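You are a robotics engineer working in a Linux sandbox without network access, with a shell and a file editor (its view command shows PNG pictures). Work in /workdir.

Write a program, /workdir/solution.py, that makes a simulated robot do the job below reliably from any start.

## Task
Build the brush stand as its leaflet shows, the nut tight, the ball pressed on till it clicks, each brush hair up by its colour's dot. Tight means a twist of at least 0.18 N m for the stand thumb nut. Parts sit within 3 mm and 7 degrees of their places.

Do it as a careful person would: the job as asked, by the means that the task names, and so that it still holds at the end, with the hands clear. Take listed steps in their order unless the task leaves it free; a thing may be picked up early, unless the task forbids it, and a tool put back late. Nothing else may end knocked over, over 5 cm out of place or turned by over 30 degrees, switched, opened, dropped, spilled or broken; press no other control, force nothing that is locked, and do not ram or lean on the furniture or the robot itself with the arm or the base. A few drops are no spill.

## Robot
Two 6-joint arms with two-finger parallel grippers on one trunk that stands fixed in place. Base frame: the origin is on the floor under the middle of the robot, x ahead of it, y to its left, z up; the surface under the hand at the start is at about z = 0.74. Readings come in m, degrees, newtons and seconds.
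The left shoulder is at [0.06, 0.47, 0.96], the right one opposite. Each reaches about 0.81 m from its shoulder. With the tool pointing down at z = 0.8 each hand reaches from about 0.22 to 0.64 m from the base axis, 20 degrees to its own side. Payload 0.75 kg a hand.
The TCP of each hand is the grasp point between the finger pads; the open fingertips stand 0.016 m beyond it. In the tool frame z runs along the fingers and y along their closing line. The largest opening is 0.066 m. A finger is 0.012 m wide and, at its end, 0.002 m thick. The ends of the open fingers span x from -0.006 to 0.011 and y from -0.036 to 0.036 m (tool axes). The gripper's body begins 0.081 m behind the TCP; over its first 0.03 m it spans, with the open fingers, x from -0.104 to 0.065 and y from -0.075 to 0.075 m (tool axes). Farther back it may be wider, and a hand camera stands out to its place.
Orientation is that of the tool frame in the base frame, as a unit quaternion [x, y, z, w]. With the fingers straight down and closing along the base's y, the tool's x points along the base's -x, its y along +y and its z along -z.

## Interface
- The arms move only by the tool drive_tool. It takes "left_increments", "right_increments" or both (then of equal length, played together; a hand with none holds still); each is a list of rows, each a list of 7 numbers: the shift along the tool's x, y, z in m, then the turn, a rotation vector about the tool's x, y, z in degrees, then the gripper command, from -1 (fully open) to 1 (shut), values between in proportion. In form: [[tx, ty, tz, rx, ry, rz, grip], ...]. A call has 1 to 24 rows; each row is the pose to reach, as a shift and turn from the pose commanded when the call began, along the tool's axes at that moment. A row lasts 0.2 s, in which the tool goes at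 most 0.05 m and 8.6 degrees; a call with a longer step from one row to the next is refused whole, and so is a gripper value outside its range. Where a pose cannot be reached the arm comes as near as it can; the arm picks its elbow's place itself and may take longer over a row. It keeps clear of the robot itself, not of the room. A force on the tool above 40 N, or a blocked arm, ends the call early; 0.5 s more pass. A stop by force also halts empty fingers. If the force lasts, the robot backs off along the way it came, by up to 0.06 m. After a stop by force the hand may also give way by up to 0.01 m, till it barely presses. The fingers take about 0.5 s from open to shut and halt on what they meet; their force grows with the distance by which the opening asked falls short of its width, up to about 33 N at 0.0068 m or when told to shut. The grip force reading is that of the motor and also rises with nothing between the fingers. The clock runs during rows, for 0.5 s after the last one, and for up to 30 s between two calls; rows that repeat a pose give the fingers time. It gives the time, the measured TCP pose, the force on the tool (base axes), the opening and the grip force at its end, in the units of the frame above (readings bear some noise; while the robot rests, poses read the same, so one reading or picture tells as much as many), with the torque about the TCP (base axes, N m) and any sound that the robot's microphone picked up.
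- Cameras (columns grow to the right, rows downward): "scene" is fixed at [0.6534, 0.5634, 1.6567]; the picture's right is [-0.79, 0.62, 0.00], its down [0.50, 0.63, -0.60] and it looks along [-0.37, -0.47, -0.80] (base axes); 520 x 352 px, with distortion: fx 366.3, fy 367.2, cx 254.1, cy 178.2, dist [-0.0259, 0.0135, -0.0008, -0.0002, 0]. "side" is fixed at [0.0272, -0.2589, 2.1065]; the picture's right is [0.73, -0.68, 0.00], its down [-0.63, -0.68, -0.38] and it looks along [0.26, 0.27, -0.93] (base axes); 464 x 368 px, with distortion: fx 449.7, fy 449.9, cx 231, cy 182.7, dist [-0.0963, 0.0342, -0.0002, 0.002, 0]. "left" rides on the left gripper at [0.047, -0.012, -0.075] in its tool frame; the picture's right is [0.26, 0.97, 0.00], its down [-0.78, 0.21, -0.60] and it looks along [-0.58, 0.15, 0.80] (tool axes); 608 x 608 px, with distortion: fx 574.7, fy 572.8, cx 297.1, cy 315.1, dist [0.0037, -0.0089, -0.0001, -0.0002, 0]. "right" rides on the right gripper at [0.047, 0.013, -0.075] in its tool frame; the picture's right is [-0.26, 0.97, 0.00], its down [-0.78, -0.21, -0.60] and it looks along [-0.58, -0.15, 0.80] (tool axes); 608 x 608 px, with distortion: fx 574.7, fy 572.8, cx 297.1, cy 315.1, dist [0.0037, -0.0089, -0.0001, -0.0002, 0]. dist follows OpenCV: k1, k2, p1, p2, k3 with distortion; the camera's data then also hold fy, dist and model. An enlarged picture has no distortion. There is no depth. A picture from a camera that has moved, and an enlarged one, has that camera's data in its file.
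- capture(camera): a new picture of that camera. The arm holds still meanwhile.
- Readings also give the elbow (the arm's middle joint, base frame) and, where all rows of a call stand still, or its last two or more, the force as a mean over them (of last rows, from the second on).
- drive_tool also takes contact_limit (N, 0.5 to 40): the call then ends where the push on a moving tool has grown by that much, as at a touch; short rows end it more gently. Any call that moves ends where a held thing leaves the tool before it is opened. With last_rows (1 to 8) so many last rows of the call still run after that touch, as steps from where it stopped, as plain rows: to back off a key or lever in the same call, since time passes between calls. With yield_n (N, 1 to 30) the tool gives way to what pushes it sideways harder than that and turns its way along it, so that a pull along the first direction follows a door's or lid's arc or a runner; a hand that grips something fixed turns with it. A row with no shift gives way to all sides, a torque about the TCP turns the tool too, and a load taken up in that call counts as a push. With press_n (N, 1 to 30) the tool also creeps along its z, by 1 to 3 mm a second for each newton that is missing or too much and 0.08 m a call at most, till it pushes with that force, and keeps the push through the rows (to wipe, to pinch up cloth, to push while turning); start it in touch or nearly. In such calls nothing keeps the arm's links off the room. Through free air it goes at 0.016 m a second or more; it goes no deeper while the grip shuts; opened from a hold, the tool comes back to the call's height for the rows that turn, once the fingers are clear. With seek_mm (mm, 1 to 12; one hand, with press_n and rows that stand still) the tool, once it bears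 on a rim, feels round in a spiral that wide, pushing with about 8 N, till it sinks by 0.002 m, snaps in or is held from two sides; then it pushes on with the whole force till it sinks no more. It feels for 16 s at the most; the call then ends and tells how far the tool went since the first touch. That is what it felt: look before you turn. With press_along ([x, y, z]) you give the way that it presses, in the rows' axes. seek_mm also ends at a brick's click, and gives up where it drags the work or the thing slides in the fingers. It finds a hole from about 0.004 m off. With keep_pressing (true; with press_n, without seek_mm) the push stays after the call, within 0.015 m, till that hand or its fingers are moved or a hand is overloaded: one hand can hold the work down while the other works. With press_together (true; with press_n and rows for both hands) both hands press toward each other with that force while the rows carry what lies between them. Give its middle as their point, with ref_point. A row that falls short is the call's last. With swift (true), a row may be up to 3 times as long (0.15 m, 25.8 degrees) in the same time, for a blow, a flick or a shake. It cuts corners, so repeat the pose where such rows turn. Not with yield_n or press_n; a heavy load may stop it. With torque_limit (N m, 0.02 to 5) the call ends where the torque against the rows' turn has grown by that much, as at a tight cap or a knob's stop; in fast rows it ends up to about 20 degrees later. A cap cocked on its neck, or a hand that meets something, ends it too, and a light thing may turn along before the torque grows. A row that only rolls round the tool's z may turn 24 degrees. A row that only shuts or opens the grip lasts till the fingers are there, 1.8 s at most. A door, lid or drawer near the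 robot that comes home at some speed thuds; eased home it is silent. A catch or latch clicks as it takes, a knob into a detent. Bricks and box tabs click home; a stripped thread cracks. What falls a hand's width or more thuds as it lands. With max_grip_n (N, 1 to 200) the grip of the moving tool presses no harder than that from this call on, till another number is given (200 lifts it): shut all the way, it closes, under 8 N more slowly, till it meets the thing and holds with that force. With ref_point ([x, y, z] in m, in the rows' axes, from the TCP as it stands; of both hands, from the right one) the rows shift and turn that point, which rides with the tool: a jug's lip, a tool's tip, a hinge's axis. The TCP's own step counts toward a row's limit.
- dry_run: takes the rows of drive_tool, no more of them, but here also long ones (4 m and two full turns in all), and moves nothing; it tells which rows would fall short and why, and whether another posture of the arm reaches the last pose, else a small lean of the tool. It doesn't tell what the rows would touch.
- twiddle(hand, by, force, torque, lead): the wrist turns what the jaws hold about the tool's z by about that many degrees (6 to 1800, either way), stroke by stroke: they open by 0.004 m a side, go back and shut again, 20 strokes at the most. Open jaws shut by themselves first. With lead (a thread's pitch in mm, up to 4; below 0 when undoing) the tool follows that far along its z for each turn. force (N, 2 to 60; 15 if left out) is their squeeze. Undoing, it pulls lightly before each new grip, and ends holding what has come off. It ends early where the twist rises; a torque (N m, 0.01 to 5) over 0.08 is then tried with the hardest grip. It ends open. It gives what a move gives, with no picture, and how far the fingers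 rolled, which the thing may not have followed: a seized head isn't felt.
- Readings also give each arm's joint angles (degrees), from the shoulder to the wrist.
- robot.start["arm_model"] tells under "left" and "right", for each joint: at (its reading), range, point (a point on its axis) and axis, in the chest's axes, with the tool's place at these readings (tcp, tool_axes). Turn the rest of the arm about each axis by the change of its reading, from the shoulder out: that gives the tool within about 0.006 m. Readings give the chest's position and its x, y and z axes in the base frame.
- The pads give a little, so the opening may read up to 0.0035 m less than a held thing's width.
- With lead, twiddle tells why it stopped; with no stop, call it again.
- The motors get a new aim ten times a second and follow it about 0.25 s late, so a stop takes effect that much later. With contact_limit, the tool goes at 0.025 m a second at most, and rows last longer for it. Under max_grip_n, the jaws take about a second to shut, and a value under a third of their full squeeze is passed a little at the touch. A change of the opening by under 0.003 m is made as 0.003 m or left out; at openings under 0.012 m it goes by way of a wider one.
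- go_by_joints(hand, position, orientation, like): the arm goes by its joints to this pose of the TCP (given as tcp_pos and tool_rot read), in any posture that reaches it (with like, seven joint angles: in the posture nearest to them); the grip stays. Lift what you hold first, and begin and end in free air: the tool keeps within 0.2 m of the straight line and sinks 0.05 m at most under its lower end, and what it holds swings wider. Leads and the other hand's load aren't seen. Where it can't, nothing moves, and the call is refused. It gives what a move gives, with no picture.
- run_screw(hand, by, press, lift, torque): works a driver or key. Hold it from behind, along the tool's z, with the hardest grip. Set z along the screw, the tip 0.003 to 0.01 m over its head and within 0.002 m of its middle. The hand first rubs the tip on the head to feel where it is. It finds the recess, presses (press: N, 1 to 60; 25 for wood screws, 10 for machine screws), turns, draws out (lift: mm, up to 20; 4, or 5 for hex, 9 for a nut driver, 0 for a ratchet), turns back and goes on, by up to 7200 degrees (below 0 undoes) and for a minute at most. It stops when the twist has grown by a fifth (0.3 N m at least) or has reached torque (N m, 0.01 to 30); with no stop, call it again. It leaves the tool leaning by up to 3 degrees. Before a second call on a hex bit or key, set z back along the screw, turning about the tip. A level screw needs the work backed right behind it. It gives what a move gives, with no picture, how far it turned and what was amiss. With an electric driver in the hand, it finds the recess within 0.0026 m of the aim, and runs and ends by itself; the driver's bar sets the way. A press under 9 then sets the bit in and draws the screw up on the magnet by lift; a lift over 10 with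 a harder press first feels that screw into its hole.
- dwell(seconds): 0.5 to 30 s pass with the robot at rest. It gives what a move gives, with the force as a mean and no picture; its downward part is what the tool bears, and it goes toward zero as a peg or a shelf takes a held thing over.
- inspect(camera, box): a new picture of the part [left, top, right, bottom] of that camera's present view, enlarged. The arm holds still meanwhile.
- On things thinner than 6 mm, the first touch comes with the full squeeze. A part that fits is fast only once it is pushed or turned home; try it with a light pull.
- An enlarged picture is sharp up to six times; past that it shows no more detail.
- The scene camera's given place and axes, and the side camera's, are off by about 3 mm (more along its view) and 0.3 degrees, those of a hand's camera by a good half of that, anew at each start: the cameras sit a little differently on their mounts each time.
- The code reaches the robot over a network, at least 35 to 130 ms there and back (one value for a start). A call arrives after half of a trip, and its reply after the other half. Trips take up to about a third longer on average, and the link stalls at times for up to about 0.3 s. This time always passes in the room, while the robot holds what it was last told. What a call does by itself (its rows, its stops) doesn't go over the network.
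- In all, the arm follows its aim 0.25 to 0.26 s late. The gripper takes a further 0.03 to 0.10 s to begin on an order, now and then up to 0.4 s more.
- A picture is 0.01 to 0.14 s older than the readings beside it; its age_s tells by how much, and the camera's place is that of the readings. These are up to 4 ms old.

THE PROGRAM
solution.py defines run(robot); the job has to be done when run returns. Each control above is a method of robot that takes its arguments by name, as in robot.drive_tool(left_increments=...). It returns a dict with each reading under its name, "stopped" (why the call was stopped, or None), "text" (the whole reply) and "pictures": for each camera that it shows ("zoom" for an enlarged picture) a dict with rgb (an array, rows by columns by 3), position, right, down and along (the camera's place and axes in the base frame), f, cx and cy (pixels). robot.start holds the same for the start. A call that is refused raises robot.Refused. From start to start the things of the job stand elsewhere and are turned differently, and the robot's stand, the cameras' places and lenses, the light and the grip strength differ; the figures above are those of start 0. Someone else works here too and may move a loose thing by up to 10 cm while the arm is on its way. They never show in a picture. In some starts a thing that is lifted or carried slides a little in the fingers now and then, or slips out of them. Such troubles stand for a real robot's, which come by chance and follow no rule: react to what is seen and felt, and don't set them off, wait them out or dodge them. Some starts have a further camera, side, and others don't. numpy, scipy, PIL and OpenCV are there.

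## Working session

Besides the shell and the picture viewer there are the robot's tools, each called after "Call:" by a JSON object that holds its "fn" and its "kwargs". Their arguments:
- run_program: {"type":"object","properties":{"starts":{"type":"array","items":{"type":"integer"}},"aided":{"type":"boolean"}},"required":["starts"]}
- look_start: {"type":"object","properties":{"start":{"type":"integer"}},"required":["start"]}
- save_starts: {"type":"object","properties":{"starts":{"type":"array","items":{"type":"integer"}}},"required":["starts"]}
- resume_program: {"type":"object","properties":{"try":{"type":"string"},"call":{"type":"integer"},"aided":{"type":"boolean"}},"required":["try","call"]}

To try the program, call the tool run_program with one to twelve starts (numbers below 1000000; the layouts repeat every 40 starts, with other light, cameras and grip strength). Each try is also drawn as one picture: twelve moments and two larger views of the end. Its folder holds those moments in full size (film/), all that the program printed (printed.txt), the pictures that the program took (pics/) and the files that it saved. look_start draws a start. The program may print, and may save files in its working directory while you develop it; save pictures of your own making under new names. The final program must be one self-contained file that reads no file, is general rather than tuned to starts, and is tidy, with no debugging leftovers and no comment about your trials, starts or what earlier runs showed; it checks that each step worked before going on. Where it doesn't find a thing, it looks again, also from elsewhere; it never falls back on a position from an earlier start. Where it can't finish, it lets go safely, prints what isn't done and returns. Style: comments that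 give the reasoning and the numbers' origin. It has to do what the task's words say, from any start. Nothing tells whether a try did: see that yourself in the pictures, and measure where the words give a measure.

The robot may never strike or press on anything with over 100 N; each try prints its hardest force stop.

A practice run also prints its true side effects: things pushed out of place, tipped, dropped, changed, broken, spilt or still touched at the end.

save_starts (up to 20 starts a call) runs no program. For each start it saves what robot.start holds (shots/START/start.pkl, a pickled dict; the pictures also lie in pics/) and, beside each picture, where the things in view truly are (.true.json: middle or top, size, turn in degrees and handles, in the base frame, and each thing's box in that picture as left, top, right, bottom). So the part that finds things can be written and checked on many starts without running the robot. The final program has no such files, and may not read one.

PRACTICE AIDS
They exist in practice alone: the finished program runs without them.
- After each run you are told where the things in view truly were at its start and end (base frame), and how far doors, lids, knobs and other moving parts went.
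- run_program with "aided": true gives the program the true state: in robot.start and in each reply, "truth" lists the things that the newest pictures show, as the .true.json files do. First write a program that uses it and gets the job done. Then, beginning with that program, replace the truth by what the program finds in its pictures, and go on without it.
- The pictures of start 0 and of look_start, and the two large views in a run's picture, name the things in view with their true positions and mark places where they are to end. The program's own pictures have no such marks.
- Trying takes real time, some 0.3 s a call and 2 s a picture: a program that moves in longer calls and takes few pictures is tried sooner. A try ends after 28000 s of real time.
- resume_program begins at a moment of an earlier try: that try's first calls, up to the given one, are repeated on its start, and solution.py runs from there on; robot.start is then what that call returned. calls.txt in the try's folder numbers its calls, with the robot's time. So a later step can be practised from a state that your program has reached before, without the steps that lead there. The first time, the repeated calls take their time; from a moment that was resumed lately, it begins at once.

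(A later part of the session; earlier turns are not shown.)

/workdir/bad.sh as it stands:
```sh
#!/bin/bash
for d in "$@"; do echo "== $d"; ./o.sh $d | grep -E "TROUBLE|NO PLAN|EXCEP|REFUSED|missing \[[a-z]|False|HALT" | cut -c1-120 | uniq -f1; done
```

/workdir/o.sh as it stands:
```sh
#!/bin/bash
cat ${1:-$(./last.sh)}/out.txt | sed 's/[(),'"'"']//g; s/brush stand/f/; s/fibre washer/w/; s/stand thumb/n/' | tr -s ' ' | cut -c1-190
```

```bash
cd /workdir && ls runs | tail -20 && ./bad.sh runs/046_* 2>&1 | cut -c1-220 | head -120
```

```text
041_start89
041_start93
041_start94
043_start111
043_start85
043_start92
043_start94
044_start94
045_start111
045_start85
045_start86
045_start94
046_start120
046_start121
046_start122
046_start124
046_start127
046_start128
046_start129
046_start130
== runs/046_start120
[77] PLAN thumb nut right slant 20 shallow floor 5 strain 0.0 0.0 crowd 0.0 0.0 HALT [0.324 0.008] lean 0 cpu 14
[766] TROUBLE in measure : the ball is not where it should be [0.06 0.16]
[778] confirm ball False 0.22 lean 96 at [-138 -174 22] cpu 4
[965] TROUBLE in measure : the red brush is not where it should be [0.36 0.33]
== runs/046_start121
[939] TROUBLE in measure : the red brush is not where it should be [0.42 0.42]
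== runs/046_start122
[235] PLAN long sleeve left slant -50 strain 0.3 0.2 crowd 0.0 0.0 HALT [0.378 0.189] lean 0 cpu 9
[805] PLAN ball left slant 100 shallow strain 8.1 0.1 crowd 0.8 0.0 HALT [0.319 0.091] lean 49 cpu 4
[812] TROUBLE in approach : stopped in row 5 left hand: the force on the tool passed its limit at 40 N the readings are 
[862] PLAN ball left slant -80 strain 0.5 0.1 crowd 0.0 0.0 HALT [0.318 0.196] lean 49 cpu 7
[888] PLAN ball left slant 10 strain 0.3 0.1 crowd 0.0 0.0 HALT [0.318 0.204] lean 0 cpu 2
[1079] TROUBLE in measure : the red brush is not where it should be [0.28 0.39]
== runs/046_start124
[181] confirm socket disc False 0.08 err [-18.2 88.3 1.0] lean 0 yaw 13.2/T0-30 cpu 2
[189] confirm socket disc False 0.09 err [-13.2 112.9 4.4] lean 2 yaw -29.1/T0-30 cpu 2
[221] TROUBLE in pick : stopped in row 7 left hand: the held thing left the tool; the commanded pose is now the measured
[249] TROUBLE in travel : stopped in row 11 left hand: the held thing left the tool; the commanded pose is now the measu
[906] PLAN ball left slant 130 shallow strain 0.2 0.2 crowd 2.6 0.0 HALT [ 0.315 -0.033] lean 76 cpu 10
[939] PLAN ball right slant 30 strain 0.3 0.0 crowd 0.0 0.0 HALT [0.391 0.077] lean 0 cpu 2
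== runs/046_start127
[77] NO PLAN long sleeve cpu 16
[151] lower False 11 calls 101.8 [-0.5 -1.9]
[188] PLAN short sleeve right slant 10 strain 1.1 0.0 crowd 0.3 0.0 HALT [ 0.365 -0.078] lean 0 cpu 4
[276] TROUBLE in pick : stopped in row 5 left hand: the held thing left the tool; the commanded pose is now the measured
[958] PLAN white brush right slant 0 strain 0.1 0.0 crowd 0.0 0.0 HALT [ 0.425 -0.23 ] lean 0 cpu 8
[960] TROUBLE in travel : no free way for the right arm []
[981] PLAN white brush right slant 0 strain 0.1 0.0 crowd 0.0 0.0 HALT [ 0.425 -0.23 ] lean 0 cpu 8
[982] TROUBLE in travel : no free way for the right arm []
[1024] PLAN white brush right slant 0 strain 0.2 0.2 crowd 0.0 0.0 HALT [ 0.425 -0.23 ] lean 0 cpu 10
[1025] TROUBLE in travel : no free way for the right arm []
[1275] NO PLAN white brush cpu 0
[1310] lower False 12 calls 4.1 [ -98.1 -129.3]
[1349] lower False 7 calls 33.6 [-122.3 -264.9]
[1369] lower False 7 calls 33.2 [-121. -265.4]
[1393] lower False 7 calls 33.0 [-121. -264.2]
[1394] TROUBLE in place : the red brush sticks on its way down []
[1484] lower False 7 calls 34.7 [-120. -262.5]
[1504] lower False 7 calls 33.9 [-121.3 -263.2]
[1524] lower False 7 calls 32.9 [-121.1 -264.1]
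[1525] TROUBLE in place : the red brush sticks on its way down []
[1563] NO PLAN white brush cpu 0
[1728] TROUBLE in measure : the orange brush is not where it should be [0.18 0.21]
[1747] TROUBLE in measure : the orange brush is not where it should be [0.19 0.1]
[1795] TROUBLE in approach : the orange brush has been moved [0.62 0.62]
[1828] TROUBLE in approach : the orange brush has been moved [0.52 0.52]
[1842] TROUBLE in approach : the orange brush has been moved [0.51 0.51]
[1889] TROUBLE in approach : the orange brush has been moved [0.63 0.63]
== runs/046_start128
[280] confirm guide disc False 0.13 err [19.1 -43.9 4.6] lean 0 yaw -0.1/T0-20 cpu 2
[385] TROUBLE in travel : stopped in row 5 left hand: the held thing left the tool; the commanded pose is now the measur
[398] confirm thumb nut False 0.22 err [14.7 -49.5 17.7] lean 3/T0 cpu 3
[448] lower False 7 calls 19.1 [ 2.7 -4.2]
[932] PLAN white brush right slant 0 strain 0.0 0.0 crowd 0.0 0.0 HALT [ 0.365 -0.074] lean 0 cpu 8
[934] TROUBLE in travel : no free way for the right arm []
[944] PLAN white brush right slant 20 strain 0.2 0.2 crowd 0.4 0.0 HALT [ 0.365 -0.074] lean 0 cpu 8
[982] lower False 11 calls 4.7 [-127. -239.2]
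[997] confirm white brush False 0.60 err [7.4 9.4 -9.3] lean 2/T174 cpu 3
[1046] TROUBLE in locate : the white brush is not to be seen [0.96 0.96 0.96]
== runs/046_start129
[138] PLAN short sleeve left slant 110 strain 0.3 0.2 crowd 0.0 0.0 HALT [0.416 0.156] lean 90 cpu 27
== runs/046_start130
[105] PLAN ball left slant 50 shallow strain 0.1 0.0 crowd 0.0 0.1 HALT [0.364 0.09 ] lean 0 cpu 4
```

```bash
cd /workdir && cat src/j_job.py src/z_run.py
```

```text
# ---------------------------------------------------------------------------
# The job
# ---------------------------------------------------------------------------

class Job(Bench):
    def __init__(self, robot):
        super().__init__(robot)
        self.tight = self.clicked = False
        # A picture in which next to nothing is found can leave a fit without a solution.
        self.mishaps = (Trouble, robot.Refused, ValueError, cv2.error)
        self.taken_from = None

    # -- planning a move

    def free_poses(self, part, rotation):
        """A few poses of a part, so turned, with 3 cm of room round it on the board; those handiest for both arms first."""
        spots, frame = apply(self.board, grid(BOARD_SIDES, 15 * MM).reshape(-1, 3)), resting(part.shape, rotation, 0 * Z)
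        points = spots[:, None] + apply(frame, part.shape.skin[::5])
        room = (np.divide(BOARD_SIDES, 2) - abs(apply(inverse(self.board), points)[..., :2])).min(2) + 15 * MM
        for thing in self.others(part):
            if not isinstance(thing.shape, Slab):
                room = np.minimum(room, thing.shape.distance(apply(inverse(thing.frame), points)))
        chosen = []
        for spot in sorted(spots[room.min(1) > 30 * MM],
                           key=lambda spot: sum((norm(spot - arm.shoulder) - 0.45) ** 2 for arm in self.arms)):
            if len(chosen) < 6 and all(norm(spot - other) > 0.08 for other in chosen):
                chosen.append(spot)
        return [shifted(frame, spot) for spot in chosen]

    def halts(self, part, lean):
        """Poses with this lean in which a part can be put down for a while."""
        if part.slender and not lean:
            holes = [self.place_of(brush)[:3, 3] for brush in self.brushes if self.guide.fitted and brush is not part]
            return [pose(position=hole + part.drop * Z) for hole in (*holes, *rack_holes(self.board))]
        # Left leaning sideways or towards the robot, it is easy to take again from its top end.
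        return [frame for azimuth in ((90, 180, 270) if lean else (0,))
                for frame in self.free_poses(part, about_z(azimuth * DEG) @ about_y(lean))]

    def move_home(self, part, frames):
        """The two stances of a move from one of these poses to the part's place; None if no grip suits both."""
        seat = shifted(self.place_of(part), part.drop * Z)
        for shallow in (False, True):
            grips = [Grip(slant, part.floor, shallow) for slant in part.slants]
            if move := best_move(stances(self.arms, part, frames, grips), stances(self.arms, part, [seat], grips)):
                return move
        return None

    def move_to_halt(self, part, frames, leans, suits):
        """The same for a move to a halt that suits. For that any slant will do, and other places along the part."""
        offsets = (0, -33, 32, -63) if part.slender else (0,) if part is self.ball else (0, -3, 3)
        unsuited = []
        for offset, shallow in [(0, False)] + [(offset, True) for offset in offsets]:
            grips = [Grip(slant, part.floor + offset * MM, shallow) for slant in range(-170, 180, 10)]
            starts = [start for start in stances(self.arms, part, frames, grips) if start.crowding < math.inf]
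            for lean in leans if starts else ():
                ends = stances(self.arms, part, self.halts(part, lean), sorted({start.grip for start in starts}))
                while move := best_move(starts, [end for end in ends if end.frame.tobytes() not in unsuited]):
                    if suits(move[1].frame):
                        return move
                    unsuited.append(move[1].frame.tobytes())
        return None

    def plan(self, part):
        """A part's next move, on a way to its place with as few halts as can be; None if there is none."""
        def by_one_halt(frames):
            return self.move_to_halt(part, frames, part.rests if part.slender else [0], lambda frame: self.move_home(part, [frame]))

        if not self.move_home(part, [shifted(self.place_of(part), part.drop * Z)]):
            return None
        frames = part.either_way()
        # The lean of a nut or ball is known well enough only when it stands on its flat.
        direct = part not in (self.nut, self.ball) or part.axis[2] > 0.94
        move = direct and self.move_home(part, frames) or by_one_halt(frames)
        if move or part.slender:
            return move
        return (self.move_to_halt(part, frames, part.rests[1:], lambda frame: by_one_halt([frame]))
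                or self.any_move(part, lambda frame: True))

    def any_move(self, part, suits):
        """A move to a halt that suits, however the part then lies. Failing that, a mere start: the halt is left open."""
        move = self.move_to_halt(part, part.either_way(), part.rests, suits)
        if not (move or part.slender or part.keyed) and (start := last_resort(self.arms, part)):
            return [start]
        return move

    @contextlib.contextmanager
    def supposing(self, frames):
        """For planning: as if these parts were in these poses."""
        real = {part: part.frame for part in frames}
        try:
            for part in frames:
                part.frame = frames[part]
            yield
        finally:
            for part in real:
                part.frame = real[part]

    def blockers(self, part):
        """A move that a part would have without some of the others, and those others."""
        def without(others):
            with self.supposing({other: shifted(other.frame, -Z) for other in others}):
                return self.plan(part)

        blockers = [other for other in self.others(part) if other in self.parts and (other.slender or not other.fitted)]
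        move = without(blockers)
        for other in sorted(blockers, key=lambda other: (not other.slender, -norm(other.middle - part.middle))) if move else ():
            rest = [thing for thing in blockers if thing is not other]
            if better := (without(rest) if any(stance.needs(other, other.frame) for stance in move) else move):
                move, blockers = better, rest
        if not (move and blockers):
            for arm in self.arms:
                arm.unlucky.clear()
            raise Trouble(f"no grip reaches the {part.name}")
        return move, blockers

    def stance_at(self, part, slants, swing_by=0.0, shallow=False):
        """The best stance at a fitted part from which the hand can also turn so far either way about the post."""
        def free(stance, angle):
            path = stance.arm.arc(stance.joints, self.foot.middle, angle)
            return (len(path) >= abs(angle) / (6 * DEG) and strain([stance.joints, *path]) < 3
                    and all(gap(stance.arm.balls(joints, stance.opening), strangers) > 10 * MM for joints in path))

        strangers = [thing for thing in self.others(part) if not thing.close]
        for stance in sorted(stances(self.arms, part, [part.frame], [Grip(slant, part.floor, shallow) for slant in slants]),
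                             key=lambda stance: stance.strain + 0.03 * abs(stance.grip.slant - slants[0])):
            if stance.crowding < math.inf and free(stance, swing_by) and free(stance, -swing_by):
                return stance
        raise Trouble(f"no grip reaches the {part.name}")

    # -- picking and placing

    def approach(self, stance):
        """Put the open fingers round a part, looking twice on the way in."""
        arm, part = stance.arm, stance.part
        part.frame, part.doubtful = stance.frame, True
        arm.other.park()
        arm.open(stance.opening + 10 * MM)
        arm.travel(stance.behind)
        views = [arm.look()]
        self.measure(part, views, 8 * MM)
        moved = difference(part.frame @ stance.hold, stance.frame @ stance.hold)
        if norm(moved[:3]) > 6 * MM or norm(moved[3:]) > 10 * DEG:
            raise Trouble(f"the {part.name} has been moved")
        arm.open(stance.opening)
        arm.slide(behind(part.frame @ stance.hold, 14 * MM), 7 * MM)
        views.append(arm.look())
        self.measure(part, views, 2 * MM)
        arm.move_to(part.frame @ stance.hold)

    def pick(self, start):
        arm, part = start.arm, start.part
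        self.approach(start)
        if start.grip.shallow:
            arm.follow([arm.aim], push=2.5)
        arm.shut()
        if not arm.holds(part):
            raise Trouble(f"the fingers missed the {part.name}")
        # The pads have drawn its axis into the plane between them; of a ball held askew, only the middle.
        held = inverse(arm.tool) @ part.frame
        pinch = apply(start.hold, (FINGER_MIDDLE, 0, FINGER_TIP - PINCH)) * Z
        axis = held[:3, 2] * (1, part is self.ball and start.grip.roll != 0, 1)
        held = pose(swing(held[:3, 2], axis) @ held[:3, :3], apply(held, pinch) * (1, 0, 1))
        arm.load, arm.in_hand, self.taken_from = part, held @ pose(position=-pinch), start.frame
        part.taken = True
        arm.move_by(start.lift * Z, 7 * MM)

    def post_watcher(self, end, tip):
        """Have the other arm look on from the side, for a hand's own camera can't see a brush's tip."""
        arm, side = end.arm, (end.frame @ end.hold)[:3, 1]
        room = [arm.bulk(joints) for joints in (end.above, end.joints, end.behind)]
        arm.other.open()
        arm.other.travel(vantage(arm.other, [tip + rise * Z for rise in (5 * MM, 30 * MM, 60 * MM)], self.obstacles() + room[:1],
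                                 lambda direction: 3 * (1 - abs(direction @ side)) + 2 * abs(direction[2] + 0.45), room))

    def views_of(self, arm, part, point):
        """A picture by the working hand and, of a brush, one by the arm that looks on."""
        return [arm.look()] + ([arm.other.look_closely(point + 30 * MM * Z, 80 * MM)] if part.slender else [])

    def hover(self, end, goal, lift):
        """Bring the load over its goal by eye; that goal as it was seen is returned."""
        arm, part = end.arm, end.part
        # The rod's chamfer takes in a bore from 1.4 mm off, and the holes a brush's tip from 2 to 3 mm.
        tolerance = 1.3 * MM if part.slender else 0.9 * MM if self.at_stand(goal) else 4 * MM
        for _ in range(4):
            part.frame = arm.tool @ arm.in_hand
            views = self.views_of(arm, part, goal[:3, 3] + lift)
            self.watch(arm, views)
            # To make up for more than this, the hand would leave the room that was planned for it.
            if between(arm.in_hand[:3, 2], end.hold[2, :3]) > 14 * DEG:
                raise Trouble(f"the {part.name} has swivelled in the fingers")
            seen = self.as_seen(part, goal, views[-1])
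            miss = difference(shifted(seen, lift), part.frame)
            if norm(miss[:2]) < 1.2 * tolerance and abs(miss[2]) < 3 * MM and norm(miss[3:]) < 2.5 * DEG:
                break
            arm.home_in(shifted(seen, lift), tolerance)
        return seen

    def lower(self, arm, height):
        """Lower the load to a height. False if it sticks on the way.

        The arm gives by about 1 mm a newton, so its lag behind the aim tells of a touch far better than the force does.
        """
        free, wiggles = difference(arm.tool, arm.aimed)[2], 0
        for _ in range(50):
            left = (arm.tool @ arm.in_hand)[2, 3] - height
            lag = difference(arm.tool, arm.aimed)[2] - free
            if left < 1.2 * MM and lag > 1.5 * MM or left < -1 * MM:
                return True
            wiggles = wiggles + 1 if lag > 3 * MM else 0
            if wiggles > 6:
                break
            if wiggles:
                arm.wiggle(min(wiggles, 3) * 0.8 * MM)
            else:
                arm.move_by(-min(8 * MM, left + 3 * MM - lag) * Z, 4 * MM, rest=0)
        return False

    def place(self, end, azimuth):
        """Carry the load, held from this azimuth, to its end stance, lower it there, let go and look at it."""
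        arm, part = end.arm, end.part
        # The part may be turned about its axis to suit the grip at this end.
        goal = end.frame @ pose(about_z((end.azimuth - azimuth) * DEG))
        lift = headroom(part, goal, self.obstacles()) * Z
        arm.travel(end.above)
        if part.slender:
            self.post_watcher(end, goal[:3, 3] + lift)
        for _ in range(3):
            height = self.hover(end, goal, lift)[2, 3]
            # A rack's narrow hole may bind on the last of the way; let go, the brush slides down by itself.
            if self.lower(arm, height) or in_rack(part, arm.tool @ arm.in_hand):
                break
            arm.move_by(lift + (height + 8 * MM - (arm.aimed @ arm.in_hand)[2, 3]) * Z)
        else:
            raise Trouble(f"the {part.name} sticks on its way down")
        self.let_go(arm, end.opening)
        self.measure(part, views := self.views_of(arm, part, goal[:3, 3] + lift + 30 * MM * Z), 4 * MM)
        if part.keyed:
            # Held in the hand, a dish or disc hides the stand.
            self.as_seen(part, goal, views[-1])

    def let_go(self, arm, opening):
        if part := arm.load:
            part.frame = arm.tool @ arm.in_hand
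            if not arm.holds(part):
                part.frame = resting(part.shape, part.frame[:3, :3], ground(part.middle, self.obstacles()))
        arm.load = None
        arm.open(opening)
        arm.slide(behind(arm.aimed, BACK_OFF), 8 * MM)

    def in_place(self, part):
        seat = self.place_of(part)
        miss = part.middle - apply(seat, part.shape.middle)
        lean = min(between(frame[:3, 2], Z) for frame in part.either_way())
        return norm(miss[:2]) < (6 if part.slender else 3) * MM and -3 * MM < miss[2] < part.drop + 2.5 * MM and lean < 7 * DEG

    def carry(self, start, end=None):
        with wary_of(start):
            self.pick(start)
        if end:
            with wary_of(end):
                self.place(end, start.azimuth)
        else:
            self.put_down(start.arm)

    def put_down(self, arm):
        """Put a load down as it now sits in the hand, back where it was or at any halt."""
        part = arm.load
        arm.other.park()
        azimuth, grip = grip_of(arm.in_hand)
        choices = [self.halts(part, lean) for lean in (*part.rests, between((arm.tool @ arm.in_hand)[:3, 2], Z))]
        # A small part is better off upright in the open than as it lay.
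        choices.insert(0 if part.slender or part.keyed else len(choices), [self.taken_from])
        for frames in choices:
            for end in sorted(stances([arm], part, frames, [grip]), key=lambda end: end.strain):
                if end.crowding < math.inf:
                    with wary_of(end):
                        self.place(end, azimuth)
                    return
        raise Trouble(f"there is no place for the {part.name}")

    def set_aside(self, part, wanted):
        """Put a part where it is out of the way of the wanted move."""
        def suits(frame):
            return not any(stance.needs(part, frame) for stance in wanted)

        if part.doubtful:
            self.locate(part)
        if not suits(part.frame):
            if not (move := self.any_move(part, suits)):
                raise Trouble(f"the {part.name} is in the way")
            part.fitted = False
            self.carry(*move)

    def bring_forward(self, part):
        """Move a part out from behind the post, if the stand will bar the way to it by the time of its turn."""
        def handy(frame):
            with self.supposing({other: self.place_of(other) for other in self.stack[:self.stack.index(part)]} | {part: frame}):
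                return len(self.plan(part) or ()) == 2

        if part.frame is not None and not handy(part.frame):
            self.locate(part)
            if not handy(part.frame) and (move := self.any_move(part, handy)):
                self.foot_doubtful = True
                self.carry(*move)

    def fit(self, part, make_way=True):
        """Bring a part to its place, by way of halts if need be. If it may not make way for itself, it may have to wait."""
        if self.foot_doubtful:
            self.locate_stand()
        part.fitted = False
        for _ in range(6):
            if part.doubtful or part.frame is None:
                self.locate(part)
            if not self.in_place(part):
                if move := self.plan(part):
                    self.carry(*move)
                elif not make_way:
                    return
                else:
                    move, blockers = self.blockers(part)
                    if not any([self.persist(self.set_aside, other, move, tries=2) for other in blockers]):
                        break
            if self.in_place(part):
                part.fitted, part.doubtful = True, False
                if not part.slender:
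                    self.centre(part)
                return
        raise Trouble(f"the {part.name} does not get to its place")

    # -- the nut and the ball

    def stroke(self, arm, angle, pieces=1):
        """Grip, turn about the post, open and turn back. The greatest twist read on the way is returned."""
        back, twists = [arm.aim], []
        arm.shut()
        for _ in range(pieces):
            back += (path := arm.arc(arm.aim, self.foot.middle, angle / pieces))
            arm.follow(path, rest=0)
            twists.append(arm.twist)
        arm.open(self.nut.width + 10 * MM)
        arm.follow(back[-2::-1])
        return max(twists)

    def follow_nut(self, arm, grip, doubt=(1e-5, 1e-5, 2 * MM)):
        """See where the strokes have dragged the stand and how high the nut is on it, and go to this grip on the nut."""
        view = arm.look()
        fit = self.fit_disc(self.guide, [view], 3 * MM)
        if fit.support < 0.35:
            raise Trouble("the stand has moved")
        self.move_stand(shifted(self.foot.frame, (fit.frame - self.guide.frame)[:3, 3]))
        self.guide.frame = fit.frame
        self.centre(self.guide)
        self.measure(self.nut, [view], 2 * MM, doubt)
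        arm.slide(shifted(grip, self.nut.frame[:3, 3]))

    def run_down(self, arm):
        """Turn the nut in long strokes to within a millimetre of the washer; its 5.6 turns take 24 of them."""
        arm.follow(arm.arc(arm.aim, self.foot.middle, 42 * DEG))
        grip = shifted(arm.aimed, -self.nut.frame[:3, 3] - 0.5 * MM * Z)
        # The first picture fixes where the rod is as seen from here, so that the others give the nut's height.
        self.follow_nut(arm, grip, (2 * MM, 2 * MM, 1e-5))
        for _ in range(36):
            height = (self.nut.frame - self.place_of(self.nut))[2, 3]
            if height < 1 * MM or self.stroke(arm, -84 * DEG) > TIGHT and height < 2 * MM:
                return
            self.follow_nut(arm, grip)
        raise Trouble("the nut does not run down its thread")

    def tighten(self):
        """Screw the nut down. The arms can't point straight down at the post, so the hand swings round it.

        The full grip slips on the nut at 0.2 to 0.3 N m, which makes it a torque wrench. The twist
        is read at rest, when it has already eased by a fifth, so a reading of TIGHT is on the safe side.
        """
        self.nut.doubtful = True
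        self.fit(self.nut)
        stance = self.stance_at(self.nut, self.nut.slants, 42 * DEG)
        arm, firm = stance.arm, 0
        self.approach(stance)
        self.run_down(arm)
        # A long slip would walk the fingers off the nut, so the last strokes are short.
        # The swing to where they begin shows what the joints' friction alone reads as.
        arm.follow(arm.arc(arm.aim, self.foot.middle, -24 * DEG))
        friction, grip = max(arm.twist, 0), shifted(arm.aimed, -self.nut.frame[:3, 3])
        for _ in range(36):
            self.follow_nut(arm, grip)
            firm += self.stroke(arm, -36 * DEG, 3) - friction >= TIGHT
            if firm == 5:
                break
        self.tight = firm > 1
        self.let_go(arm, stance.opening)
        self.nut.frame = self.place_of(self.nut)
        self.foot_doubtful = True
        if not self.tight:
            raise Trouble("the nut does not read as tight")

    def true_up(self):
        """Tightening drags the discs round as far as their play goes; turn the holes back over the dots."""
        for tries_left in (2, 1, 0):
            self.locate_stand()
            skew = wrap(heading(self.guide.frame[:, 0]) - heading(self.foot.frame[:, 0]), 45 * DEG)
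            if abs(skew) < 1.5 * DEG or not tries_left:
                return
            # Only nearly level fingers fit between the disc and the nut's rim.
            stance = self.stance_at(self.guide, (75, 72), 12 * DEG, shallow=True)
            self.approach(stance)
            # The clamped discs creep after the fingers by about 1.3 degrees a stroke; the nut stays.
            for _ in range(round(abs(skew) / (1.3 * DEG))):
                self.stroke(stance.arm, -math.copysign(9 * DEG, skew))
            self.let_go(stance.arm, stance.opening)
            self.centre(self.guide)

    def press_ball(self):
        """Press with the shut fingertips on the ball's top, for between the pads it slips at 10 N."""
        stance = self.stance_at(self.ball, self.ball.slants[1:])
        arm = stance.arm
        top = apply(self.place_of(self.ball), (self.ball.shape.height + self.ball.drop) * Z)
        touch = pose((stance.frame @ stance.hold)[:3, :3], top) @ pose(position=(-FINGER_MIDDLE - 5 * MM, 0, -FINGER_TIP))
        arm.other.park()
        arm.travel(stance.above)
        arm.slide(shifted(touch, 12 * MM * Z))
        arm.shut()
        arm.slide(shifted(touch, 6 * MM * Z))
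        arm.move_to(touch)
        # Push fits take up to 25 N, the joints' friction some more, and the robot stops at 40 N.
        for push in range(7, 36, 4):
            if not any(arm.heard_snap for arm in self.arms):
                arm.follow([arm.aim], push=push)
        self.clicked = any(arm.heard_snap for arm in self.arms)
        arm.move_by(12 * MM * Z)
        self.let_go(arm, stance.opening)
        self.measure(self.ball, [arm.look()], 2 * MM)
        self.centre(self.ball)
        if not self.clicked:
            raise Trouble("the ball does not click")

    def review(self):
        """Look the stand over; a brush that doesn't show where it was left has to be found and fitted again."""
        self.locate_stand()
        views = self.views_round([apply(self.foot.frame, ROD_TOP * Z)], 0.1, [])
        for brush in self.brushes:
            if brush.fitted and likeness(brush, brush.frame, views, self.others(brush)) < 0.3:
                brush.fitted, brush.doubtful = False, True

    # -- keeping going

    def lift_clear(self, arm):
        arm.move_by(headroom(arm.load, arm.tool @ arm.in_hand, self.obstacles()) * Z)

    def set_down_below(self, arm):
        lowest = apply(arm.tool @ arm.in_hand, arm.load.shape.skin)[:, 2].min()
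        arm.move_by((TABLE - lowest) * Z, contact_limit=6)

    def recover(self):
        """Put back what a hand holds, and get the hands clear."""
        for arm in self.arms:
            arm.read(self.robot.dwell(seconds=1.0))
            if self.board is not None and gap(arm.balls(arm.joints, carried=arm.carried), self.stand()) < 25 * MM:
                self.foot_doubtful = True
            for way_out in (self.lift_clear, self.put_down) * 3 + (self.set_down_below,):
                if arm.load and arm.holds(arm.load):
                    with contextlib.suppress(*self.mishaps):
                        way_out(arm)
            with contextlib.suppress(*self.mishaps):
                if arm.load or gap(arm.balls(arm.joints), self.obstacles()) < 15 * MM:
                    self.let_go(arm, arm.load.width + 8 * MM if arm.load else arm.opening + 8 * MM * (arm.grip == 1))

    def persist(self, step, *arguments, tries=6):
        """Do a step; after a trouble, look again and begin it anew. False if it never works."""
        for attempt in range(tries):
            try:
                if attempt == 2 and self.board is not None:
                    # Something else may have been moved into the way.
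                    self.take_stock()
                step(*arguments)
                return True
            except self.mishaps as trouble:
                self.trouble = trouble
                self.recover()
        print(f"Gave up: {self.trouble}.")
        return False

    def fit_brushes(self):
        # The racks are on the right, so the holes far from that arm are filled while the near ones are still empty.
        shoulder = self.arms[1].shoulder
        for make_way in (False, True, True, True):
            loose, waiting = [brush for brush in self.brushes if not brush.fitted], []
            for due in sorted(loose, key=lambda brush: -norm(self.place_of(brush)[:3, 3] - shoulder)):
                # Each brush leaves room and a free hole behind, so those that had to wait get another turn.
                waiting = [brush for brush in (due, *waiting) if self.persist(self.fit, brush, make_way, tries=3) and not brush.fitted]
            if loose:
                self.persist(self.review, tries=2)

    def build(self):
        if not self.persist(self.survey, tries=3):
            return
        for part in self.stack[3:]:
            self.persist(self.bring_forward, part, tries=2)
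        if not all(self.persist(self.fit, part) for part in self.stack[:-1]):
            return
        self.persist(self.tighten, tries=4)
        self.persist(self.true_up, tries=2)
        if self.persist(self.fit, self.ball):
            self.persist(self.press_ball)
        self.persist(self.locate_stand, tries=2)
        self.fit_brushes()
        for arm in self.arms:
            self.persist(arm.park, tries=2)

    def undone(self):
        return ([f"the {part.name} is not in its place" for part in self.parts if not part.fitted]
                + ["the nut is not tight"] * (not self.tight) + ["the ball has not clicked"] * (not self.clicked))


def run(robot):
    job = Job(robot)
    job.build()
    print("Not done: " + "; ".join(job.undone()) + "." if job.undone() else "The brush stand is built.")
```

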